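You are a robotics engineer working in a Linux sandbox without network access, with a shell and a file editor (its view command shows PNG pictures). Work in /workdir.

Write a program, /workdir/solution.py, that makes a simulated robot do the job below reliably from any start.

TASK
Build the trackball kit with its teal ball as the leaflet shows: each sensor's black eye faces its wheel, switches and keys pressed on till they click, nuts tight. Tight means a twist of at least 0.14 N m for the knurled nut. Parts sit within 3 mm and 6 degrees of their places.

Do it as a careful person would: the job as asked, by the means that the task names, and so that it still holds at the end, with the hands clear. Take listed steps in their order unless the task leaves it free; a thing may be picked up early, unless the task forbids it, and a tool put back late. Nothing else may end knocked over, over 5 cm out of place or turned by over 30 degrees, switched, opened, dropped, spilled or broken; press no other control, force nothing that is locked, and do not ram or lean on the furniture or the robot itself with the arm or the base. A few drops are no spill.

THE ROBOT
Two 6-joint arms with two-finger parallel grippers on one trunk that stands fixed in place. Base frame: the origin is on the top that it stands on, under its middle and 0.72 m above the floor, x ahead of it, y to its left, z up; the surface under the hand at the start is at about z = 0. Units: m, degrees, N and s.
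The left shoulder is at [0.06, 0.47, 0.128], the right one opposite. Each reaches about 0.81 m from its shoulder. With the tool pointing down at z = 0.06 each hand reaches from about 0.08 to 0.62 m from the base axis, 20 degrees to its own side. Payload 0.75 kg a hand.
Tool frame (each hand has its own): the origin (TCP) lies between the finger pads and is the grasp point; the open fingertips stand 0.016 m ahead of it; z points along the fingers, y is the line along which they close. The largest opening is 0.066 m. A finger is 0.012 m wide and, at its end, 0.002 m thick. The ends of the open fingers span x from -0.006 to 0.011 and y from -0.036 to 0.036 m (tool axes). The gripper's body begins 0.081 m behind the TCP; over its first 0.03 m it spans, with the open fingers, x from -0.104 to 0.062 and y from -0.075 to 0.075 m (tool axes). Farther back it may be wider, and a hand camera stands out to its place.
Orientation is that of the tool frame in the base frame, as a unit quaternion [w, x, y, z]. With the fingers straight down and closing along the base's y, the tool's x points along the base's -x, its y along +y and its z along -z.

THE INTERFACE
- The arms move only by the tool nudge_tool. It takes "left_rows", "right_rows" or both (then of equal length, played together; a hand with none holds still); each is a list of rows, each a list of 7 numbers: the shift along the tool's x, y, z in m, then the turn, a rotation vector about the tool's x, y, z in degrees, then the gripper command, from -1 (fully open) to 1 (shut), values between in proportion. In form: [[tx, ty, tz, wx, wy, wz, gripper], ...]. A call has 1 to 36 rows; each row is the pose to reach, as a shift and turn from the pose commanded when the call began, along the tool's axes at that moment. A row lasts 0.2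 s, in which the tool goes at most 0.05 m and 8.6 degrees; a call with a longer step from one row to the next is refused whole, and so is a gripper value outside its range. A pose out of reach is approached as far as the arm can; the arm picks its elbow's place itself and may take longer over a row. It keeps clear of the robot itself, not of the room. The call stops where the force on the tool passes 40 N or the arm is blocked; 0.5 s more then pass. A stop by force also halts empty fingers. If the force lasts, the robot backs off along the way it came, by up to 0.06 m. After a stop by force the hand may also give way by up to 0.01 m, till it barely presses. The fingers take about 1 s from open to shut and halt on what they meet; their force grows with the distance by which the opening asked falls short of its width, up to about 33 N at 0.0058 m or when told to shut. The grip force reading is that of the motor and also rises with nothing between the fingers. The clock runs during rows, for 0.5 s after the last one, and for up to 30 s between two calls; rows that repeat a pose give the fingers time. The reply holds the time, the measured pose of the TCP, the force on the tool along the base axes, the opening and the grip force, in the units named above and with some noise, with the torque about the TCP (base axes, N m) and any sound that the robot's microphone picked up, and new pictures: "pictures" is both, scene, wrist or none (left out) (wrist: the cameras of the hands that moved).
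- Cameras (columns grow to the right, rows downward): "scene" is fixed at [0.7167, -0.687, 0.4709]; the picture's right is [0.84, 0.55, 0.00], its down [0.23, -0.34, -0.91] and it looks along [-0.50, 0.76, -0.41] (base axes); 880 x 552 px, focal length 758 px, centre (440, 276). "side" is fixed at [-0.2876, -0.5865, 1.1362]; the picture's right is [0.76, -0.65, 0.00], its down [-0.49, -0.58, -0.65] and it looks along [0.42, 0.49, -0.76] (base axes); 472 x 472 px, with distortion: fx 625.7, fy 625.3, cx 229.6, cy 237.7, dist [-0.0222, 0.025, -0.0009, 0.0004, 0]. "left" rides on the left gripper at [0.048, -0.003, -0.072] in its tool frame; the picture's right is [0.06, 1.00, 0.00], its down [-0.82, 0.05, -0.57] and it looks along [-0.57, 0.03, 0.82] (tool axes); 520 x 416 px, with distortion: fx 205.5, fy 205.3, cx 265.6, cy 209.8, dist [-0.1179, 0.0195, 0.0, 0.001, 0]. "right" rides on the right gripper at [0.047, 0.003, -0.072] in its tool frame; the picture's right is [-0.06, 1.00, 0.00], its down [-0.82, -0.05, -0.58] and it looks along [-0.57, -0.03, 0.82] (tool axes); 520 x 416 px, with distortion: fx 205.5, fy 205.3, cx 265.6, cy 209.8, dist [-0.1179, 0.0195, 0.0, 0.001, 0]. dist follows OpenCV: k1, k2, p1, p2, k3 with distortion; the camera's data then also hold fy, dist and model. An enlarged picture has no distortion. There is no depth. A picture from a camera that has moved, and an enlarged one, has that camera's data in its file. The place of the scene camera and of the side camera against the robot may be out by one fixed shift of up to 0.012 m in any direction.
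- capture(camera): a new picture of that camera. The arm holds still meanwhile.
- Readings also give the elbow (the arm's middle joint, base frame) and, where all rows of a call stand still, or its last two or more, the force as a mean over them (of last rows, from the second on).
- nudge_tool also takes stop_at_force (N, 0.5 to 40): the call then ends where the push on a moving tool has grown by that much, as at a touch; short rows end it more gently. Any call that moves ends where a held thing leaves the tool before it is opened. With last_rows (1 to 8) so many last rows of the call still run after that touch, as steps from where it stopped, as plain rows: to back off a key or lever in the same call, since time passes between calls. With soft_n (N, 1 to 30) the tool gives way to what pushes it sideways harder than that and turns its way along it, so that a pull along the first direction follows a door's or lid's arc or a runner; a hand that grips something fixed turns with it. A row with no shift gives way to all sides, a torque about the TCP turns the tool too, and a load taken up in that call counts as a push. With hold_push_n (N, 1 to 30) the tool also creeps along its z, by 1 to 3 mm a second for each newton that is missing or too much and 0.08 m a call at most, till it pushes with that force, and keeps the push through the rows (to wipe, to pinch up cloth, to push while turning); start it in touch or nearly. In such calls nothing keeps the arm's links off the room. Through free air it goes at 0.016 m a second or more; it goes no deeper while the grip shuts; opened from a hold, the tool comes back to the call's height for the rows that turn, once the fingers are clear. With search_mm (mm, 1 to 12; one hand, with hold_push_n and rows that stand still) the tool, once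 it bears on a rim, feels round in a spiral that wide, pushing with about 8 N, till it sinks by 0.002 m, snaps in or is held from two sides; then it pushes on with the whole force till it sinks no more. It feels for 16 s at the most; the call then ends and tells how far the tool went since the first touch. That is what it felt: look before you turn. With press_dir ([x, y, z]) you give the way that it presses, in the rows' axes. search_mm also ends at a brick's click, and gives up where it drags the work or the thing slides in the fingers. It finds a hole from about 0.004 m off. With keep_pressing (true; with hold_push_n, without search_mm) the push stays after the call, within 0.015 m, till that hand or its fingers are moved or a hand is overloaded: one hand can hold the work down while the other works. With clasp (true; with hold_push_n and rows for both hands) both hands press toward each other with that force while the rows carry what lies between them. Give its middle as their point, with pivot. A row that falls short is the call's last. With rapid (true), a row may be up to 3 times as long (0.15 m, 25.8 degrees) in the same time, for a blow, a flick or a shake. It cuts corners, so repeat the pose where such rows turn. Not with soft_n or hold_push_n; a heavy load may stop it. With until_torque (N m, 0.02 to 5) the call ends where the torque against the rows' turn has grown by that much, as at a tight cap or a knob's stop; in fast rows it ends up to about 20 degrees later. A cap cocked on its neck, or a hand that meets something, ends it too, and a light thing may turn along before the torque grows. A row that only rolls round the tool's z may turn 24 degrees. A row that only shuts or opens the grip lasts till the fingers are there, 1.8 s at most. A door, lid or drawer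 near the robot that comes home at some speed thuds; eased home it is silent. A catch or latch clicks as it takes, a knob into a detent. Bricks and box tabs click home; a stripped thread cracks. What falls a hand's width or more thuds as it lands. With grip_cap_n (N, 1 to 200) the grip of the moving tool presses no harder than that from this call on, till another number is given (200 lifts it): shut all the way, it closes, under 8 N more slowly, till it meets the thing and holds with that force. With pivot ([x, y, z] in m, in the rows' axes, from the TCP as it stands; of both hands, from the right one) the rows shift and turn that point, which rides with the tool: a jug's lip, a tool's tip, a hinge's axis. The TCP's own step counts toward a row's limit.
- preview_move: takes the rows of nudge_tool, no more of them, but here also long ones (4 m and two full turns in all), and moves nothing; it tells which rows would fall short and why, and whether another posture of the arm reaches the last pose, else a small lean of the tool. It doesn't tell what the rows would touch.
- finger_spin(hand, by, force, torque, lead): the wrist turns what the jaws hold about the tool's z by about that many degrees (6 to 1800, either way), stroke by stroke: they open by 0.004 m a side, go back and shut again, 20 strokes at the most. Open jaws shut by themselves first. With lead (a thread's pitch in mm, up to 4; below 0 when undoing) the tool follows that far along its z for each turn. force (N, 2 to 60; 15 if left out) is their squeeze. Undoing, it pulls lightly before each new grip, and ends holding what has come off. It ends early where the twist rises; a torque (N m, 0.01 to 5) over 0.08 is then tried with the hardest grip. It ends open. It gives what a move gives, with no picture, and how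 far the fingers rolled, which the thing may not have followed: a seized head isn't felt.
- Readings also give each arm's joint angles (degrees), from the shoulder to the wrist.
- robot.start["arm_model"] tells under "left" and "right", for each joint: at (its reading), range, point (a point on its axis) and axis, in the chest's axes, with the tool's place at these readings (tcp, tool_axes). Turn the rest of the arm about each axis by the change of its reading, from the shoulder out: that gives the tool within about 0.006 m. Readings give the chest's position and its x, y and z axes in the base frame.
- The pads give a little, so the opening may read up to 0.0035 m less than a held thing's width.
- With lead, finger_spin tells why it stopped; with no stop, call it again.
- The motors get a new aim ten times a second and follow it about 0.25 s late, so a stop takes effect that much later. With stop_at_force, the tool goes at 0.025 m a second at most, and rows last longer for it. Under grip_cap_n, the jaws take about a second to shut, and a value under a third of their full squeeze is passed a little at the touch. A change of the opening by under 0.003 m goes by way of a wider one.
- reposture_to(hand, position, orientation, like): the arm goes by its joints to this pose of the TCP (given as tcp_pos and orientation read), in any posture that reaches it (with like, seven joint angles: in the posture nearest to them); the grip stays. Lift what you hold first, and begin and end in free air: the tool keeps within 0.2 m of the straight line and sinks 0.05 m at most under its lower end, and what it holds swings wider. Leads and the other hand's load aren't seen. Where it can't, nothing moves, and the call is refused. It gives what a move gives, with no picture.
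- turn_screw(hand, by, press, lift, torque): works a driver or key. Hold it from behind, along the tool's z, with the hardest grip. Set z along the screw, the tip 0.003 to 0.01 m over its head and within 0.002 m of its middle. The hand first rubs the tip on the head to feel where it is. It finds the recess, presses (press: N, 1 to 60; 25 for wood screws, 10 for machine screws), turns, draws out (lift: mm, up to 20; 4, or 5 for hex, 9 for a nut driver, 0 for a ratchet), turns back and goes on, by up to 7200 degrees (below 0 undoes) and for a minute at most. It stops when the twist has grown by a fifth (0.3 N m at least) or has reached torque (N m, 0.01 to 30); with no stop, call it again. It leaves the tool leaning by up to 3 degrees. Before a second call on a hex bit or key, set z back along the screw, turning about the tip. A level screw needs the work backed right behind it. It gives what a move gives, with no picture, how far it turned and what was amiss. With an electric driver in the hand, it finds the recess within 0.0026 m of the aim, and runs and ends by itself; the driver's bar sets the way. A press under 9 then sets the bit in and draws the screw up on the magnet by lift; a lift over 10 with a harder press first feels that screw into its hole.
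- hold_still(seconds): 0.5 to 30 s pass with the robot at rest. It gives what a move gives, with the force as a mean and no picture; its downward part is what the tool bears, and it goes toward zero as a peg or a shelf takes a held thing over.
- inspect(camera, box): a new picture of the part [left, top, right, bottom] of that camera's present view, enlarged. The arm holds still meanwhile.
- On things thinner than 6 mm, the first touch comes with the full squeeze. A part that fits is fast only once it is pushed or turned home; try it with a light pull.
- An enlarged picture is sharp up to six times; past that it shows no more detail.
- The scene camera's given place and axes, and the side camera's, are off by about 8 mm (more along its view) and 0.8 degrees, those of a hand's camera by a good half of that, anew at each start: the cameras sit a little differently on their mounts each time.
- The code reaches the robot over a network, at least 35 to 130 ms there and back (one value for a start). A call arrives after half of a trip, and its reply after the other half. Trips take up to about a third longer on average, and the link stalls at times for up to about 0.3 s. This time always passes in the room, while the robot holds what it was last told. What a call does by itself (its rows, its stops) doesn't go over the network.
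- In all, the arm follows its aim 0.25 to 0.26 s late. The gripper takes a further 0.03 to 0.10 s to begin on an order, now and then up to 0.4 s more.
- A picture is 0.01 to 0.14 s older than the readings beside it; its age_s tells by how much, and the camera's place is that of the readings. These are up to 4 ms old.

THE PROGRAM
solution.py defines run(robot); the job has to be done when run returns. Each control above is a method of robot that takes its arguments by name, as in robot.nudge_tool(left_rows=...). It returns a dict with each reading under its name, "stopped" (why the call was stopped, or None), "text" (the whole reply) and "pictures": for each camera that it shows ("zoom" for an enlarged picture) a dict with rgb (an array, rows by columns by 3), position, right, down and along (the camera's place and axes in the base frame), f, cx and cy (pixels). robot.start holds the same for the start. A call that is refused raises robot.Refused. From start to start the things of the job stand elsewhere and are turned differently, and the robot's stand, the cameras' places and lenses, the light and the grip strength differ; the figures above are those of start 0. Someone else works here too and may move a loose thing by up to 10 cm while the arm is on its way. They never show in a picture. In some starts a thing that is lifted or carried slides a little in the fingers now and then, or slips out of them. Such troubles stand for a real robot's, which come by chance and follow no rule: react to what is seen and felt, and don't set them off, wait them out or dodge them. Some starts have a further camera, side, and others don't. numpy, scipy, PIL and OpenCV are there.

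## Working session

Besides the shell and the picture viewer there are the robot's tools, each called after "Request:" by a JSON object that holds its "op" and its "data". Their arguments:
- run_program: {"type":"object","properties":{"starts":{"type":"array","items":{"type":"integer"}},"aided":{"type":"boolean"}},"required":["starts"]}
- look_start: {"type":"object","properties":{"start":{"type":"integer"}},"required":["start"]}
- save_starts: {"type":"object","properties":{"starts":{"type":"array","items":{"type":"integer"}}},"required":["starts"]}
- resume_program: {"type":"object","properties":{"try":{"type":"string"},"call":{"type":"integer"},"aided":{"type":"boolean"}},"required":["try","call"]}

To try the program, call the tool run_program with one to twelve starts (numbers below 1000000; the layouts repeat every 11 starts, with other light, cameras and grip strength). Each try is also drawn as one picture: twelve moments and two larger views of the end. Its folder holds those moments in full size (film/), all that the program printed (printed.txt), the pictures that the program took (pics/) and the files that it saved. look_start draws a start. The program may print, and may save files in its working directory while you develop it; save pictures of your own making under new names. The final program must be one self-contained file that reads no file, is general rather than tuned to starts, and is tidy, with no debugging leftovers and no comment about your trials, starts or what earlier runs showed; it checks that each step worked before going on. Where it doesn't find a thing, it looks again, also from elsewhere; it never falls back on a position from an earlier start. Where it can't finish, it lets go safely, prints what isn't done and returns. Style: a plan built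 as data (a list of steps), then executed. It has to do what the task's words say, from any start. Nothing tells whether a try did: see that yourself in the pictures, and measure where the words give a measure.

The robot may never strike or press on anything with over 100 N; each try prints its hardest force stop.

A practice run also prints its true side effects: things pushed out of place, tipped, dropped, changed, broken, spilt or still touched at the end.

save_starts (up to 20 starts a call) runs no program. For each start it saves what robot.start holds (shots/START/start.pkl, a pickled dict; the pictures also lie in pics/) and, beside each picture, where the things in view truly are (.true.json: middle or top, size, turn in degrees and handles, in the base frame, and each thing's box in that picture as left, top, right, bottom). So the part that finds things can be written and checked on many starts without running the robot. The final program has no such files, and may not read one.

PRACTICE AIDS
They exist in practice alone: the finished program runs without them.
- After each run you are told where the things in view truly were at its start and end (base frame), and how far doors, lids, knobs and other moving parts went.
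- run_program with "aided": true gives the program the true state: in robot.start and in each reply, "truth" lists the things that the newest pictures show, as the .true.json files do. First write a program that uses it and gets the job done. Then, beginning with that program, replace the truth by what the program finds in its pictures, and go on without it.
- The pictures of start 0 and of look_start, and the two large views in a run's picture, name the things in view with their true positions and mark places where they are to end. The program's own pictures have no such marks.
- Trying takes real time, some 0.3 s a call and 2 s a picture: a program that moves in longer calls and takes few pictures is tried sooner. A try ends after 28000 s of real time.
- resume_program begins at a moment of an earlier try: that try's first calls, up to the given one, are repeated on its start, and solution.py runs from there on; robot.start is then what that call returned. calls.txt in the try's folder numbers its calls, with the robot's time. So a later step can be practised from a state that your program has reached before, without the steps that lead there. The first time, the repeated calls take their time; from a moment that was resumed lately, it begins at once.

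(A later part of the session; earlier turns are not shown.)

```bash
cd /workdir && cat src/c_vision.py src/d_arm.py
```

```text
# ---------------------------------------------------------------- fitting shapes to pictures

class Photo:
    """Pixels; what is worked out from them is kept for the latest few photos only."""

    def __init__(self, rgb):
        self.rgb = rgb


@functools.lru_cache(maxsize=3)
def tones(photo):
    """Lightness and two colour differences, on a logarithmic scale."""
    logs = np.log(cv2.GaussianBlur(photo.rgb.astype(np.float32), (0, 0), 0.8) + 25)
    return cv2.transform(logs, np.float32([[0.33, 0.34, 0.33], [1.0, -1.0, 0.0], [0.5, 0.5, -1.0]]))


class View:
    """An undistorted picture from a hand, with the arm's state when it was taken.

    The camera and the fingers are given in the frame that shapes are fitted in.
    """

    def __init__(self, picture, arm):
        self.arm, self.angles, self.width = arm, arm.angles, arm.width
        self.photo = Photo(picture["rgb"])
        self.focal = picture["f"]
        self.centre = np.array([picture["cx"], picture["cy"]]) - 0.5
        self.size = np.array(self.photo.rgb.shape[1::-1])
        self.camera, self.fingers = arm.mount, Shape()

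    def placed(self, camera, fingers=Shape()):
        other = copy.copy(self)
        other.camera, other.fingers = camera, fingers
        return other

    @property
    def eye(self):
        return self.camera[:3, 3]

    def project(self, points):
        local = carry(inverse(self.camera), points)
        return local[..., :2] / np.maximum(local[..., 2:], 1.0) * self.focal + self.centre

    def rays(self, pixels):
        flat = (np.asarray(pixels, float) - self.centre) / self.focal
        return unit(np.concatenate([flat, np.ones_like(flat[..., :1])], -1)) @ self.camera[:3, :3].T

    def on_level(self, pixels, height):
        rays = self.rays(pixels)
        return self.eye + rays * (height - self.eye[2]) / np.minimum(rays[..., 2:], -0.02)

    def shows(self, pixels, margin=3):
        return ((pixels > margin) & (pixels < self.size - 1 - margin)).all(-1)


def pick_pixels(image, pixels):
    grid = np.float32(pixels).reshape(len(pixels), -1, 2)
    values = cv2.remap(image, grid, None, cv2.INTER_LINEAR, borderMode=cv2.BORDER_REPLICATE)
    return values.reshape(pixels.shape[:-1] + image.shape[2:])


def edge_samples(view, shape, blockers, most=900):
    """Points on the edges in sight: place, pixel, normal in the picture and weight."""
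    edges = shape.edges
    towards = unit(view.eye - (edges[:, 0:3] + edges[:, 3:6]) / 2)
    front1, front2 = (towards * edges[:, 6:9]).sum(1), (towards * edges[:, 9:12]).sum(1)
    outline = (front1 > 0) != (front2 > 0)
    crease = (np.minimum(front1, front2) > 0.06) & (edges[:, 12] == 0)
    edges = edges[outline | crease]
    spans = np.linalg.norm(view.project(edges[:, 0:3]) - view.project(edges[:, 3:6]), axis=1)
    ends = np.cumsum(np.minimum(spans, 1500))
    if not len(ends):
        return np.zeros((0, 3)), np.zeros((0, 2)), np.zeros((0, 2)), np.zeros(0)
    marks = np.arange(0.7, ends[-1], np.clip(ends[-1] / most, 1.5, 4.0))
    index = np.searchsorted(ends, marks)
    part = ((ends[index] - marks) / np.minimum(spans, 1500)[index])[:, None]
    edges = edges[index]
    points = edges[:, 0:3] * part + edges[:, 3:6] * (1 - part)
    keep = np.flatnonzero(view.shows(view.project(points)))
    distance = np.linalg.norm(points[keep] - view.eye, axis=1)
    nearest, _ = (shape + blockers + view.fingers).first_hit(view.eye, unit(points[keep] - view.eye))
    keep = keep[nearest > distance - 0.5]
    keep = keep[::len(keep) // (2 * most) + 1]
    points, edges = points[keep], edges[keep]
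    pixels = view.project(points)
    along = unit(view.project(points + 0.1 * unit(edges[:, 3:6] - edges[:, 0:3])) - pixels)
    return points, pixels, along[:, ::-1] * [1, -1], edges[:, 13]


def edge_profiles(view, pixels, normals, reach):
    """Along each normal: where the picture has a sharp edge lying the right way, and how clear."""
    steps = np.arange(-reach - 2, reach + 3)
    line = pixels[:, None] + normals[:, None] * steps[None, :, None]
    aside = normals[:, None, ::-1] * [1, -1]
    left, right = (pick_pixels(tones(view.photo), line + sign * aside) for sign in (1, -1))
    middle = (left + right) / 2
    across = np.linalg.norm(middle[:, 2:] - middle[:, :-2], axis=2)
    along = np.linalg.norm(left - right, axis=2)[:, 2:-2]
    before, here, after = across[:, :-2], across[:, 1:-1], across[:, 2:]
    peak = (here > before) & (here >= after)
    clear = here ** 2 / (here ** 2 + EDGE_CONTRAST ** 2 + (2.5 * along) ** 2)
    between = 0.5 * (after - before) / np.maximum(2 * here - before - after, 1e-6)
    return steps[2:-2] + np.where(peak, between, 0), np.where(peak, clear, 0), here


def match_edges(places, clear, contrast, expected, sigma):
    """The likely offset of each sample's edge near the expected one, and the trust in it."""
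    near = clear * np.exp(-0.5 * ((places - expected[:, None]) / sigma) ** 2)
    favour = near * np.sqrt(contrast) + 1e-12
    return (favour * places).sum(1) / favour.sum(1), near.max(1)


def pixel_rates(view, points, normals, origin):
    """How each sample moves along its normal with a twist of the shape about origin."""
    local = carry(inverse(view.camera), points)
    depth = local[:, 2:]
    rate = np.c_[normals, -(normals * local[:, :2]).sum(1, keepdims=True) / depth]
    rate = view.focal / depth * rate @ view.camera[:3, :3].T
    return np.c_[rate, np.cross(points - origin, rate)]


EDGE_CONTRAST = 0.06


@dataclass
class Fit:
    pose: np.ndarray
    quality: float = 0.0
    samples: int = 0
    information: np.ndarray = field(default_factory=lambda: np.zeros((6, 6)))


def refine(sights, pose, deviation, prior=None, blurs=(6, 3, 1.6, 1.1)):
    """Draw a shape's edges onto those in the pictures, keeping near the prior pose.

    Each sight is a view, the shape to fit in it and the solids that may hide it.
    """
    prior = pose if prior is None else prior
    stiffness = np.diag(deviation ** -2.0)
    fit = Fit(pose)
    for sigma in blurs:
        rows = []
        for view, shape, blockers in sights:
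            points, pixels, normals, weights = edge_samples(view, shape.at(pose), blockers)
            if len(points) > 8:
                rows.append((pixel_rates(view, points, normals, pose[:3, 3]), weights,
                             *edge_profiles(view, pixels, normals, int(3 * sigma + 3))))
        if not rows:
            return Fit(pose)
        rates, weights, places, clear, contrast = (np.concatenate(part) for part in zip(*rows))
        worth = weights * min(1.0, 60 / len(weights)) / max(0.8, sigma / 2) ** 2
        offset, step = twist_between(prior, pose), np.zeros(6)
        for _ in range(8):
            found, trust = match_edges(places, clear, contrast, rates @ step, sigma)
            weighted = rates.T * (worth * trust)
            information = weighted @ rates
            step = np.linalg.solve(information + stiffness, weighted @ found - stiffness @ offset)
        pose = displaced(pose, step)
        _, trust = match_edges(places, clear, contrast, rates @ step, max(sigma, 1.6))
        fit = Fit(pose, float(trust @ weights / weights.sum()), len(weights), information)
    return fit


@functools.lru_cache(maxsize=2)
def edge_maps(photo, cell):
    """Coarse maps of edge clearness, one for each of eight directions."""
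    gx = cv2.Sobel(tones(photo), cv2.CV_32F, 1, 0, scale=0.25)
    gy = cv2.Sobel(tones(photo), cv2.CV_32F, 0, 1, scale=0.25)
    xx, xy, yy = (gx * gx).sum(2), (gx * gy).sum(2), (gy * gy).sum(2)
    window, maps = np.ones((cell | 1, cell | 1), np.uint8), []
    for angle in np.arange(8) * np.pi / 8:
        c, s = np.float32(np.cos(angle)), np.float32(np.sin(angle))
        across = c * c * xx + 2 * c * s * xy + s * s * yy
        clear = across / (across + 4 * (xx + yy - across) + (1.5 * EDGE_CONTRAST) ** 2)
        maps.append(cv2.GaussianBlur(cv2.dilate(clear, window)[::cell, ::cell], (0, 0), 0.7))
    return np.array(maps) - 0.5 * np.mean(maps, axis=0)


def slide(view, shape, pose, reach, blockers=Shape(), cell=4, level=True):
    """Shift the shape across the picture, by up to reach pixels, to where its edges match best."""
    points, pixels, normals, weights = edge_samples(view, shape.at(pose), blockers, most=200)
    if len(points) < 10:
        return -1.0, pose
    span = int(reach / cell) + 1
    maps = np.pad(edge_maps(view.photo, cell), ((0, 0), (span, span + 1), (span, span + 1)))
    direction = np.round(np.arctan2(normals[:, 1], normals[:, 0]) * 8 / np.pi).astype(int) % 8
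    score = np.zeros((2 * span + 1, 2 * span + 1), np.float32)
    for (u, v), k, weight in zip(np.round(pixels / cell).astype(int), direction, weights):
        score += np.float32(weight) * maps[k, v:v + 2 * span + 1, u:u + 2 * span + 1]
    row, column = np.unravel_index(score.argmax(), score.shape)
    middle = points.mean(0)
    target = view.project(middle) + cell * np.array([column - span, row - span])
    if level:
        moved = view.on_level(target, middle[2])
    else:
        moved = view.eye + view.rays(target) * length(middle - view.eye)
    return float(score.max() / weights.sum()), shift(*(moved - middle)) @ pose


def track(view, shape, pose, deviation, blockers=Shape(), level=True):
    """Fit a shape that is expected within a few deviations of the pose."""
    reach = min(2.5 * deviation[0] * view.focal / length(pose[:3, 3] - view.eye), 160)
    turned = [displaced(pose, np.r_[0, 0, 0, 0, 0, turn * deviation[5]]) for turn in (-1.5, 0, 1.5)]
    guesses = [pose] + [slide(view, shape, guess, reach, blockers, level=level)[1] for guess in turned]
    return max((refine([(view, shape, blockers)], guess, deviation, prior=pose) for guess in guesses),
               key=lambda fit: fit.quality)


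# ---------------------------------------------------------------- the arms

DOWN = spin(y=180)
JOINTS = [0, 1, 3, 4, 5, 6]
BIG_JOINTS = np.array([1, 1, 1, 0, 0, 0])
FULL_OPENING = 66.0
FRICTION = np.radians([0.28, 0.5, 0.38, 0.15, 0.1, 0.35])  # lag of each joint behind its aim
STIFFNESS = 1000 * np.array([43.0, 265, 227, 10, 37, 10])  # N mm for a radian


class Setback(Exception):
    """Something went wrong that another attempt may mend."""


def camera_pose(picture):
    axes = np.array([picture["right"], picture["down"], picture["along"]]).T
    return frame(Rotation.from_matrix(axes).as_matrix(), 1000 * np.asarray(picture["position"]))


class Linkage:
    """Kinematics of one arm: waist, shoulder, elbow and a wrist of roll, pitch and roll."""

    def __init__(self, start, side):
        model = start["arm_model"][side]
        points = 1000 * np.array(model["point"])[JOINTS]
        mirror = -model["axis"][0][2]
        self.signs = np.array([mirror, 1, 1, mirror, 1, mirror])
        self.limits = np.radians(model["range"])[JOINTS]
        self.shoulder = points[1] + np.round(1000 * np.array(start["chest position"]))
        self.upper, self.fore = length(points[2] - points[1]), length(points[4] - points[2])
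        self.hand = length(1000 * np.array(model["tcp"]) - points[4])
        outward, _, upward = carry(spin(z=mirror * model["at"][0]), points[2] - points[1])
        self.crook = np.arctan2(outward, upward) - np.radians(model["at"][1])

    def pose(self, angles):
        waist, shoulder, elbow, twist, pitch, roll = np.degrees(angles)
        lean = angles[1] + self.crook
        return (shift(*self.shoulder) @ spin(z=-waist)
                @ shift(self.upper * np.sin(lean), 0, self.upper * np.cos(lean))
                @ spin(y=shoulder + elbow) @ shift(z=self.fore)
                @ spin(z=-twist) @ spin(y=pitch) @ spin(z=-roll) @ shift(z=self.hand))

    def rates(self, angles):
        """The tool's twist for a turn of each joint."""
        here = self.pose(angles)
        return np.array([twist_between(here, self.pose(angles + 1e-4 * one)) for one in np.eye(6)]).T / 1e-4

    def solve(self, poses):
        """Joint angles, elbow up, for one tool pose or a stack of them."""
        x, y, z = np.moveaxis(poses[..., :3, 3] - self.hand * poses[..., :3, 2] - self.shoulder, -1, 0)
        bearing, radius = np.arctan2(y, x), np.hypot(x, y)
        bend = np.arccos(np.clip((radius ** 2 + z ** 2 - self.upper ** 2 - self.fore ** 2)
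                                 / (2 * self.upper * self.fore), -1, 1))
        lean = np.arctan2(radius, z) - np.arctan2(self.fore * np.sin(bend), self.upper + self.fore * np.cos(bend))
        forearm = Rotation.from_euler("ZY", np.stack([bearing, lean + bend], -1)).as_matrix()
        wrist = np.swapaxes(forearm, -1, -2) @ poses[..., :3, :3]
        return np.stack([-bearing, lean - self.crook, bend + self.crook,
                         -np.arctan2(wrist[..., 1, 2], wrist[..., 0, 2]),
                         np.arccos(np.clip(wrist[..., 2, 2], -1, 1)),
                         -np.arctan2(wrist[..., 2, 1], -wrist[..., 2, 0])], -1)

    def leeway(self, angles):
        """Degrees left before a joint's limit, the straight wrist or, counting half, the stretched elbow."""
        low = np.maximum(self.limits[:, 0], np.radians([-180, -180, 22, -180, 8, -180]))
        high = np.minimum(self.limits[:, 1], np.radians([180, 180, 160, 180, 180, 180]))
        return np.degrees(np.minimum((angles - low) * [1, 1, 0.5, 1, 1, 1], high - angles).min(-1))

    def between(self, start, end, parts):
        """Tool poses on the way: straight, but bowed round the shoulder, and turned by the joints."""
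        first, last = self.solve(start), self.solve(end)
        nearest = min(300.0, *(length((pose[:3, 3] - self.shoulder)[:2]) for pose in (start, end)))
        poses = []
        for part in parts:
            place = (1 - part) * start[:3, 3] + part * end[:3, 3] - self.shoulder
            place[:2] *= max(1.0, nearest / length(place[:2]))
            jointwise = self.pose((1 - part) * first + part * last)
            straight = frame(jointwise, place + self.shoulder)
            poses.append(straight if self.leeway(self.solve(straight)) > -2 else jointwise)
        return np.array(poses)


class Arm:
    """One arm, moved by true poses: the offsets and the friction of its joints are allowed for."""

    def __init__(self, robot, side):
        self.robot, self.side, self.sign = robot, side, 1 if side == "left" else -1
        self.links = Linkage(robot.start, side)
        self.offsets = np.zeros(6)  # true joint angles less the readings
        self.stand = np.zeros(3)  # the shoulder's true place less its given one
        self.lead = np.zeros(6)  # the motors' aims less the readings
        self.friction = FRICTION.copy()
        self.grip = -1.0
        self.heard = ""
        self.read(robot.start)
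        self.lens = robot.start["pictures"][side]
        self.mount = inverse(self.pose) @ camera_pose(self.lens)
        self.table_tone = None

    def read(self, reply):
        self.reply = reply
        self.heard += reply.get("heard") or ""
        w, x, y, z = reply[self.side + "_orientation"]
        self.angles = self.links.solve(frame(Rotation.from_quat([x, y, z, w]).as_matrix(),
                                             1000 * np.array(reply[self.side + "_tcp_pos"])))
        self.width = 1000 * reply[self.side + "_gripper_width"]
        return reply

    def pose_at(self, angles):
        return shift(*self.stand) @ self.links.pose(angles + self.offsets)

    @property
    def pose(self):
        return self.pose_at(self.angles)

    def angles_for(self, poses):
        return self.links.solve(shift(*-self.stand) @ poses) - self.offsets

    def leeway(self, poses):
        return self.links.leeway(self.angles_for(poses))

    def send(self, aims, **options):
        """Play joint aims as rows; what the joints fail to follow is kept as their lead."""
        start, steps = inverse(self.links.pose(self.angles + self.lead)), []
        for first, second in itertools.pairwise((self.angles + self.lead, *aims)):
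            stride = twist_between(self.links.pose(first), self.links.pose(second))
            count = int(max(length(stride[:3]) / 44, np.degrees(length(stride[3:])) / 7.6)) + 1
            steps += [start @ self.links.pose(aim) for aim in np.linspace(first, second, count + 1)[1:]]
        return self.play([np.r_[step[:3, 3] / 1000, np.degrees(rotvec(step))] for step in steps], aims[-1], **options)

    def play(self, rows, last_aim, **options):
        rows = [np.r_[row, self.grip].tolist() for row in rows]
        self.read(self.robot.nudge_tool(**{self.side + "_rows": rows}, **options))
        self.lead = np.zeros(6) if self.reply["stopped"] else last_aim - self.angles
        return self.reply

    def roll(self, turn, pace=23.0, **options):
        """Turn the last joint alone, clockwise as seen from behind the hand."""
        rows = [(0, 0, 0, 0, 0, part) for part in np.linspace(0, turn, int(abs(turn) / pace) + 2)[1:]]
        return self.play(rows, self.angles + self.lead - np.radians([0, 0, 0, 0, 0, turn]), **options)

    def inch(self):
        """Roll on by a few degrees; give the twist that the wrist then works against."""
        self.play([(0, 0, 0, 0, 0, 3)] * 4, self.angles + self.lead - np.radians([0, 0, 0, 0, 0, 3]))
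        return -np.dot(self.reply[self.side + "_ft_torque"], self.pose[:3, 2])

    def drive(self, poses, rest=False, push=0.0, free=True):
        """Lead the tool through poses, a row apart, pressing down with push newtons.

        With rest the motors end unstrained, so that the arm does not creep on.
        In free air, what the joints miss corrects the estimate of their friction.
        """
        goals = self.angles_for(np.asarray(poses))
        sense = np.clip((goals - np.vstack([[self.angles] * 3, goals])[:-3]) / np.radians(0.07), -1, 1)
        aims = goals + self.friction * sense
        if push:
            aims -= push * self.links.rates(self.angles)[2] / STIFFNESS
        if rest:
            aims = np.vstack([aims, aims[-1], goals[-1]])
        for part in np.array_split(aims, len(aims) // 31 + 1):
            if self.send(part)["stopped"]:
                raise Setback(self.reply["stopped"])
        if free:
            miss = np.clip(goals[-1] - self.angles, -0.01, 0.01) * (np.abs(sense[-1]) == 1)
            self.friction = np.clip(self.friction + 0.2 * miss * sense[-1], 0.3 * FRICTION, FRICTION + 0.004)
            self.lead = self.lead - 0.35 * miss

    def move(self, *targets, pace=26.0):
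        """Go through the target poses, easing in and out, and come to rest."""
        poses = []
        for start, end in itertools.pairwise((self.pose, *targets)):
            sample = self.links.between(start, end, np.linspace(0, 1, 9))
            steps = np.array([twist_between(a, b) for a, b in itertools.pairwise(sample)])
            travel, turning = (8 * np.linalg.norm(part, axis=1).max() for part in np.hsplit(steps, 2))
            rows = max(travel / pace, np.degrees(turning) / 5.2)
            parts = np.linspace(0, 1, int(rows) + 3 * (rows > 0.01))[1:]
            poses += list(self.links.between(start, end, parts - 0.07 * np.sin(2 * np.pi * parts)))
        if poses:
            self.drive(poses, rest=True)

    def steer(self, target, drop, point=None, **options):
        """Sink by drop, with the wrist alone keeping a point of the tool over its place in target."""
        here = self.pose
        target = shift(z=here[2, 3] - drop - target[2, 3]) @ target
        pivot = carry(target, [0, 0, FINGERTIP] if point is None else point)
        planned, present = (carry(pose, [0, 0, -self.links.hand]) for pose in (target, here))
        swing = frame(rotation(np.cross(unit(planned - pivot), unit(present - [0, 0, drop] - pivot))))
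        self.drive([shift(*pivot) @ swing @ shift(*-pivot) @ target], **options)
        return here[2, 3] - self.pose[2, 3]

    def lower(self, target, point=None):
        """Come straight down onto a pose in free air, in ever shorter steps."""
        for _ in range(16):
            height = self.pose[2, 3] - target[2, 3]
            if height < 0.7:
                break
            self.steer(target, min(height, max(2.5, 0.45 * height), 10), point)

    def relax(self, keep=-0.3):
        """Take the strain off the motors, but for a share of the joints' friction."""
        self.send([self.angles + keep * np.clip(self.lead, -self.friction, self.friction) * BIG_JOINTS])

    def set_opening(self, width, **options):
        self.grip = 1 - 2 * np.clip(width / FULL_OPENING, 0, 1)
        self.send([self.angles + self.lead], **options)

    def framed(self, view):
        """The view with its camera and the fingers where the present calibration puts them."""
        tool = self.pose_at(view.angles)
        return view.placed(tool @ self.mount, finger_shape(view.width).only_solids().at(tool))

    def snap(self, box):
        reply = self.robot.inspect(camera=self.side, box=[int(edge) for edge in box])
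        self.heard += reply.get("heard") or ""
        return self.framed(View(reply["pictures"]["zoom"], self))

    def look(self, point, radius):
        """An enlarged picture of the space within radius of a point."""
        x, y, depth = carry(inverse(self.pose @ self.mount), point)
        flat = (np.array([x, y]) + radius * np.array([[-1.25, 0], [0, -1], [1.25, 0], [0, 1]])) / depth
        squared = np.minimum((flat ** 2).sum(1, keepdims=True), 3.0)
        k1, k2 = self.lens["dist"][:2]
        pixels = flat * (1 + k1 * squared + k2 * squared ** 2) * self.lens["f"] + [self.lens["cx"], self.lens["cy"]]
        whole = np.array(self.lens["rgb"].shape[1::-1])
        half = whole / 2 * np.clip((np.ptp(pixels, axis=0) / whole).max(), 1 / 6, 1)
        middle = np.clip(pixels.mean(0), half, whole - half)
        return self.snap(np.r_[middle - half, middle + half])
```

```bash
cd /workdir && cat src/e_calibration.py src/f_parts.py src/g_finding.py
```

```text
# ---------------------------------------------------------------- calibration

MOUNT_SPREAD = spread(4, 4, 6, 0.3, 0.3, 0.3)
ARM_SPREAD = np.r_[np.radians([1, 1, 1, 3, 2, 5]), 4, 4, 3]  # joint offsets, then the stand's
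SIGHTING_NOISE = spread(0.2, 0.2, 0.3, 0.08, 0.08, 0.08)


def fit_fingers(arm, views):
    """Where the fingers truly are in the frame that the camera's given place takes for the tool's."""
    sights = [(view.placed(arm.mount), finger_shape(view.width), Shape()) for view in views]
    view, shape, _ = sights[len(sights) // 2]
    guesses = [slide(view, shape, shift(*depth * arm.mount[:3, 2]), 90, level=False)[1]
               for depth in range(-12, 13, 4)]
    return max((refine(sights, guess, MOUNT_SPREAD, prior=np.eye(4), blurs=(10, 6, 3, 1.6, 1.1))
                for guess in guesses), key=lambda fit: fit.quality)


def whitener(information, noise):
    covariance = np.linalg.inv(information) + np.diag(noise ** 2)
    return np.linalg.cholesky(np.linalg.inv(covariance)).T


def adjust_arms(arms, sightings, base):
    """Set the joint offsets and camera mounts that make all sightings of the base agree; give its pose."""
    seen = [(view, inverse(view.camera) @ fit.pose, whitener(fit.information + 1e-3 * np.eye(6), SIGHTING_NOISE))
            for view, fit in sightings]

    def unpack(values):
        for arm, own in zip(arms, values[3:].reshape(-1, 15)):
            arm.offsets, arm.stand = own[:6], own[6:9]
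            arm.mount = inverse(displaced(np.eye(4), own[9:])) @ arm.finger_mount
        return displaced(base, np.r_[values[:2], 0, 0, 0, values[2]])

    def misfit(values):
        pose = unpack(values)
        errors = [np.r_[own[:9] / ARM_SPREAD, arm.finger_weight @ own[9:]]
                  for arm, own in zip(arms, values[3:].reshape(-1, 15))]
        for view, in_camera, weight in seen:
            camera = view.arm.pose_at(view.angles) @ view.arm.mount
            errors.append(weight @ twist_between(pose, camera @ in_camera))
        return np.concatenate(errors)

    values = np.concatenate([np.zeros(3)] + [np.r_[arm.offsets, arm.stand, np.zeros(6)] for arm in arms])
    for tolerance in (1000, 30, 5, 2.5, 2.5, 2.5):
        errors = misfit(values)
        trust = (1 + (errors / tolerance) ** 2) ** -0.5
        rates = np.array([misfit(values + 1e-5 * one) - errors for one in np.eye(len(values))]) / 1e-5
        values = values - np.linalg.lstsq((rates * trust).T, errors * trust, rcond=None)[0]
    return unpack(values)


def set_mount(arm, views):
    fit = fit_fingers(arm, views)
    arm.mount = arm.finger_mount = inverse(fit.pose) @ arm.mount
    arm.finger_weight = whitener(fit.information + np.diag(MOUNT_SPREAD ** -2.0), SIGHTING_NOISE / 2)
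    return fit.quality


# ---------------------------------------------------------------- the parts and the plan

PAD = 3.0  # the middle of the fingertips, along the tool's x
UPRIGHT, UPSIDE_DOWN, ON_SIDE = np.eye(4), spin(x=180), spin(x=90)


def pinch(contact, width, beyond=3.0, pad=PAD):
    """Holds that close along the contact frame's y, from all round it, with the tips beyond its origin."""
    return [(contact @ spin(z=turn) @ spin(y=lean) @ DOWN @ shift(-pad, 0, beyond - FINGERTIP), width)
            for turn in (0, 180) for lean in range(0, 360, 15)]


class Kind:
    """A sort of thing: its shape, the paint it is spotted by, its holds and its ways of lying.

    It looks the same after a turn of 360 / fold degrees about z; with axle, after any turn about x.
    """

    def __init__(self, name, shape, cue, holds=(), rests=(UPRIGHT,), steady=1, fold=1, axle=False):
        self.name, self.shape, self.cue, self.fold = name, shape, cue, fold
        self.grips = np.array([grip for grip, _ in holds])
        self.widths = np.array([width for _, width in holds])
        corners = shape.corners()
        self.hull = corners[ConvexHull(corners).vertices]
        self.middle = (corners.min(0) + corners.max(0)) / 2
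        self.radius = np.linalg.norm(corners - self.middle, axis=1).max()
        self.rests = [shift(z=-carry(rest, corners)[:, 2].min()) @ rest for rest in rests]
        self.steady_rests = self.rests[:steady]
        self.symmetries = np.array([spin(z=360 * k / fold) @ spin(x=roll) for k in range(fold)
                                    for roll in range(0, 360, 15 if axle else 360)])


def switch_kind(paint):
    return Kind(paint + " switch", switch_shape(paint), paint, pinch(shift(z=10.5), 14, 2.5), fold=4,
                rests=(UPRIGHT, ON_SIDE, spin(x=121)), steady=2)


def cap_kind(paint):
    return Kind(paint + " key", cap_shape(paint), paint, pinch(shift(z=8), 26), fold=4,
                rests=(UPRIGHT, ON_SIDE), steady=2)


DRUM_HOLDS = pinch(UPRIGHT, 12, pad=3.5)
BASES = Kind("base", BASE, "blue")
RACKS = Kind("rack", RACK, "blue")
SENSORS = Kind("sensor", SENSOR, "green",
               pinch(shift(z=20.5) @ spin(z=90), 15) + pinch(shift(z=21.5), 18) + pinch(shift(z=8), 18),
               rests=(UPRIGHT, spin(y=90), spin(y=-90), UPSIDE_DOWN, spin(y=68), spin(y=-68),
                      ON_SIDE, spin(x=-90)), steady=3)
ROLLERS = Kind("slotted roller", ROLLER, "busy", DRUM_HOLDS, rests=(spin(y=-12), spin(y=90)), axle=True)
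IDLERS = Kind("idler", IDLER, "red", DRUM_HOLDS, fold=2, axle=True)
BOARDS = Kind("switch board", BOARD, "green",
              pinch(shift(0, 9, 9.5), 14) + pinch(shift(0, 9, 9.5) @ spin(z=90), 12))
PLATES = Kind("top plate", PLATE, "yellow", pinch(shift(0, 36.7, 7), 20.6), fold=2)
NUTS = Kind("nut", NUT, "busy", pinch(shift(z=9), 22, pad=0), fold=16,
            rests=(UPRIGHT, ON_SIDE, UPSIDE_DOWN), steady=2)
RINGS = Kind("ring", RING, "orange", pinch(shift(0, 34.2, 6), 7.6, 2.0), fold=24)
BALLS = Kind("teal ball", BALL, "teal", pinch(UPRIGHT, 52, 2.5), fold=24)
RESTS = Kind("wrist rest", REST, "cork", pinch(shift(z=12), 38, pad=-6), fold=2,
             rests=(UPRIGHT, ON_SIDE, UPSIDE_DOWN), steady=2)
RACKED = ((ROLLERS, shift(0, -40, RACK_AXLE)), (ROLLERS, shift(0, 0, RACK_AXLE)), (IDLERS, shift(0, 40, RACK_AXLE)))


@dataclass(eq=False)
class Step:
    """Bring a part to its seat in the kit's frame.

    It first meets the kit at entry above the seat, and is let go at drop above it.
    """
    name: str
    kind: Kind
    seat: np.ndarray
    entry: float
    drop: float = 0.0
    finish: str = ""


SENSOR_SEAT, ROLLER_SEAT, SWITCH_SEAT, CAP_SEAT, PLATE_TOP, BALL_SEAT = 15.8, 34.7, 23.3, 37.3, 58.0, 55.7
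THREAD = 4.3  # how far a nut is screwed down from where it first rests on its post
PLAN = [
    Step("first sensor", SENSORS, ROLLER_LINES[0] @ shift(42, 0, SENSOR_SEAT), entry=14),
    Step("second sensor", SENSORS, ROLLER_LINES[1] @ shift(42, 0, SENSOR_SEAT), entry=14),
    Step("first roller", ROLLERS, ROLLER_LINES[0] @ shift(z=ROLLER_SEAT), entry=11),
    Step("second roller", ROLLERS, ROLLER_LINES[1] @ shift(z=ROLLER_SEAT), entry=11),
    Step("idler", IDLERS, IDLER_LINE @ shift(z=ROLLER_SEAT), entry=11),
    Step("switch board", BOARDS, shift(0, KEY_ROW, BOARD_SEAT + 0.5), entry=9),
    Step("red switch", switch_kind("red"), shift(-KEY_SPACING, KEY_ROW, SWITCH_SEAT), entry=6, finish="click"),
    Step("yellow switch", switch_kind("yellow"), shift(KEY_SPACING, KEY_ROW, SWITCH_SEAT), entry=6, finish="click"),
    Step("red key", cap_kind("red"), shift(-KEY_SPACING, KEY_ROW, CAP_SEAT), entry=8, finish="click"),
    Step("yellow key", cap_kind("yellow"), shift(KEY_SPACING, KEY_ROW, CAP_SEAT), entry=8, finish="click"),
    Step("top plate", PLATES, shift(z=PLATE_TOP - 10), entry=26),
    Step("first nut", NUTS, shift(-POST_SPACING, 0, PLATE_TOP + THREAD), entry=11, finish="tighten"),
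    Step("second nut", NUTS, shift(POST_SPACING, 0, PLATE_TOP + THREAD), entry=11, finish="tighten"),
    Step("ring", RINGS, shift(z=PLATE_TOP), entry=6, drop=2.3),
    Step("ball", BALLS, shift(z=BALL_SEAT), entry=22, drop=19.5),
    Step("wrist rest", RESTS, shift(0, REST_ROW, BASE_TOP + 0.5), entry=11),
]


# ---------------------------------------------------------------- recognising things

TABLE_TONE = np.float32([0, 0.085, 0.26])
ANY_HUE, ANY = (-90, 270), (-9, 9)
PAINTS = {  # ranges of hue, of vividness, and of lightness against the table; gloss makes a paint pale
    "red": [((0, 46), (0.38, 9), ANY), ((-15, 30), (0.22, 9), (0.1, 9))],
    "orange": [((50, 70), (0.62, 9), ANY)],
    "yellow": [((73, 100), (0.5, 9), ANY), ((84, 100), (0.3, 9), (0.25, 9))],
    "green": [((120, 191), (0.17, 9), ANY)],
    "teal": [((185, 217), (0.25, 9), ANY)],
    "blue": [((212, 255), (0.25, 9), ANY)],
    "cork": [((52, 69), (0.34, 0.66), (-0.2, 9))],
    "wood": [((30, 72), (0.2, 0.7), ANY)],
    "walnut": [((-90, 65), ANY, (-9, 0.1)), (ANY_HUE, (0, 0.25), ANY)],
    "steel": [(ANY_HUE, (0, 0.33), ANY)],
    "black": [(ANY_HUE, (0, 0.25), (-9, -0.3))],
    "white": [(ANY_HUE, (0, 0.25), (-0.3, 9))],
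}
SHARPNESS = {"faint": 0.016, "busy": 0.025, "sharp": 0.036}
FLAT_PAINTS = ("slate", "wood", "walnut")  # of broad faces that other things may lie on


@dataclass(eq=False)
class Thing:
    kind: Kind
    pose: np.ndarray
    likeness: float = 0.0  # by edges and paints
    quality: float = 0.0  # by edges alone

    @property
    def shape(self):
        return self.kind.shape.at(self.pose)

    @property
    def middle(self):
        return carry(self.pose, self.kind.middle)


def disc(radius):
    return cv2.getStructuringElement(cv2.MORPH_ELLIPSE, (2 * radius + 1, 2 * radius + 1))


@functools.lru_cache(maxsize=1)
def colours(photo, table_tone):
    """Hue, vividness and lightness, with the colour cast taken out by the table's known tone."""
    light, a, b = cv2.split(cv2.GaussianBlur(tones(photo), (0, 0), 0.8) + (TABLE_TONE - np.float32(table_tone)))
    return (np.degrees(np.arctan2(b, a)) + 90) % 360 - 90, np.hypot(a, b), light


def paint_mask(view, paint):
    """Where the picture has that paint, or edges of that sharpness in any colour."""
    if paint in SHARPNESS:
        detail = ((tones(view.photo) - cv2.GaussianBlur(tones(view.photo), (0, 0), 1.3)) ** 2).sum(2)
        return cv2.GaussianBlur(detail, (0, 0), 1.2) > SHARPNESS[paint] ** 2
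    values = colours(view.photo, tuple(view.arm.table_tone))
    return np.any([np.all([(low <= value) & (value < high) for value, (low, high) in zip(values, ranges)], axis=0)
                   for ranges in PAINTS[paint]], axis=0)


def paint_agreement(view, shape, blockers):
    """The share of the shape's paints that the picture has in the right places."""
    outline = view.project(shape.corners())
    pixels = np.stack(np.meshgrid(*np.linspace(outline.min(0), outline.max(0), 40).T), -1).reshape(-1, 2)
    pixels = pixels[view.shows(pixels)]
    _, which = (shape + blockers + view.fingers).first_hit(view.eye, view.rays(pixels))
    shares, weights = [0.9], [0.01]
    for paint in {solid[3] for solid in shape.solids} & set(PAINTS):
        own = np.isin(which, [k for k, solid in enumerate(shape.solids) if solid[3] == paint])
        if own.any():
            shares.append(paint_mask(view, paint)[tuple(np.int32(pixels[own]).T[::-1])].mean())
            weights.append(np.sqrt(own.sum()))
    return float(np.average(shares, weights=weights))


def judge(view, kind, fit, blockers, odds=1.0):
    agreement = paint_agreement(view, kind.shape.at(fit.pose), blockers) if fit.samples > 30 else 0.0
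    return Thing(kind, fit.pose, odds * fit.quality * agreement, fit.quality)


def level_under(spot, shape):
    """The height of the broad face, or else of the table, that lies under a spot."""
    return max([0.0] + [corners[:, 2].max() for corners, normals, limits, paint in shape.solids if paint in FLAT_PAINTS
                        and (normals @ np.r_[spot[:2], corners[:, 2].mean()] < limits).all()])


def recognise(view, kind, spot, reach, blockers):
    """The thing that lies within reach of the spot in the way that edges and paints speak for most."""
    scale = view.focal / length(spot - view.eye)
    cell = int(np.clip(kind.radius * scale / 20, 3, 8))
    level, things = level_under(spot, blockers), []
    for rest in kind.rests:
        period = 360 / kind.fold if abs(rest[2, 2]) > 0.999 else 360
        guesses = []
        for yaw in np.arange(0, period, min(10, period / 3)):
            pose = shift(z=level) @ spin(z=yaw) @ rest
            middle = carry(pose, kind.middle)
            pose = shift(*(view.on_level(view.project(spot), middle[2]) - middle)) @ pose
            guesses.append(slide(view, kind.shape, pose, reach * scale, cell=cell))
        for _, pose in sorted(guesses, key=lambda guess: -guess[0])[:4]:
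            fit = refine([(view, kind.shape, blockers)], pose, spread(10, 10, 5, 1, 1, 10),
                         blurs=(1.3 * cell, 3, 1.6, 1.1))
            in_sight = fit.samples / (len(edge_samples(view, kind.shape.at(fit.pose), Shape())[0]) + 1)
            odds = min(1.0, 1.6 * in_sight) * (1.0 if rest is kind.rests[0] else 0.8)
            things.append(judge(view, kind, fit, blockers, odds))
    return max(things, key=lambda thing: thing.likeness)


# ---------------------------------------------------------------- what is known of the table

MAP_CORNER, MAP_SIZE = np.array([-150, -750]), (1000, 1500)  # maps have a cell for each millimetre
TRUNK = (rod(50, 0, 45, "robot") + rod(30, 0, 115, "robot") + prism(span(-140, 20, -20, 20), 0, 400, "robot"))
ARM_FOOT = rod(112, 0, 40, "robot") + rod(75, 0, 170, "robot")


def cells(points):
    return np.clip(np.round(points[..., :2] - MAP_CORNER), 0, np.array(MAP_SIZE) - 1).astype(np.int32)


def silhouette(view, solids):
    mask = np.zeros(view.size[::-1], np.uint8)
    for corners, *_ in solids:
        if carry(inverse(view.camera), corners)[:, 2].min() > 1:
            cv2.fillConvexPoly(mask, cv2.convexHull(np.int32(np.round(view.project(corners)))), 1)
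    return mask


def unexplained(views, paint, known):
    """A map of where the views have a paint that the known solids do not account for."""
    chart = np.zeros(MAP_SIZE[::-1], np.uint8)
    for view in views:
        flat = silhouette(view, [solid for solid in known.solids if solid[3] in FLAT_PAINTS])
        others = silhouette(view, [solid for solid in (known + view.fingers).solids if solid[3] not in FLAT_PAINTS])
        covered = cv2.dilate(others | (flat - cv2.erode(flat, disc(16))), disc(7))
        corners = np.float32([[0, 0], [1, 0], [1, 1], [0, 1]] * view.size)
        warp = cv2.getPerspectiveTransform(corners, np.float32(view.on_level(corners, 12)[:, :2] - MAP_CORNER))
        mask = np.uint8(paint_mask(view, paint) & (covered == 0))
        chart |= cv2.warpPerspective(mask, warp, MAP_SIZE, flags=cv2.INTER_NEAREST)
    return chart


def patches(chart, gap):
    """The middle and radius of each patch of a map, gaps up to twice gap being bridged."""
    outlines, _ = cv2.findContours(cv2.dilate(chart, disc(gap)), cv2.RETR_LIST, cv2.CHAIN_APPROX_SIMPLE)
    circles = [cv2.minEnclosingCircle(outline) for outline in outlines if cv2.contourArea(outline, True) < 0]
    return [(np.r_[middle + MAP_CORNER, 12], radius - gap) for middle, radius in circles]


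class Bench:
    """The kit as far as it is built, the loose things, and the heights of all that is unknown."""

    def __init__(self, arms):
        self.robot_shape = TRUNK + join(ARM_FOOT.at(shift(*arm.links.shoulder[:2])) for arm in arms)
        self.base = None
        self.kit = BASE
        self.loose = []
        self.lost = []  # things to look for near their last places
        self.mistakes = []  # sightings that a closer look did not bear out
        self.clutter = np.zeros(MAP_SIZE[::-1], np.float32)

    def shape(self, without=None):
        kit = Shape() if self.base is None else self.kit.at(self.base)
        things = join(thing.shape for thing in self.loose if thing is not without)
        return (self.robot_shape + kit + things).only_solids()

    def around(self, spot, without=None):
        """The solids near a spot."""
        return Shape((), [solid for solid in self.shape(without).solids if solid[3] != "robot"
                          and length(np.clip(spot, solid[0].min(0), solid[0].max(0)) - spot) < 70])

    def discard(self, thing):
        if thing in self.loose:
            self.loose.remove(thing)
            self.lost.append(thing)
            self.mistakes.append(thing)

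    def refuted(self, thing):
        return sum(other.kind is thing.kind and length(other.middle - thing.middle) < 12 for other in self.mistakes) > 1

    def chart_clutter(self, views):
        """Take what the views leave unexplained for heaps, the higher the broader they are."""
        busy = cv2.morphologyEx(unexplained(views, "sharp", self.shape()), cv2.MORPH_CLOSE, disc(3))
        _, labels, stats, _ = cv2.connectedComponentsWithStats(busy)
        busy[(stats[:, cv2.CC_STAT_AREA] < 150)[labels]] = 0
        heaps = cv2.morphologyEx(busy, cv2.MORPH_CLOSE, disc(25))
        self.clutter = heaps * np.minimum(22 + 2 * cv2.distanceTransform(heaps, cv2.DIST_L2, 3), 300)
```

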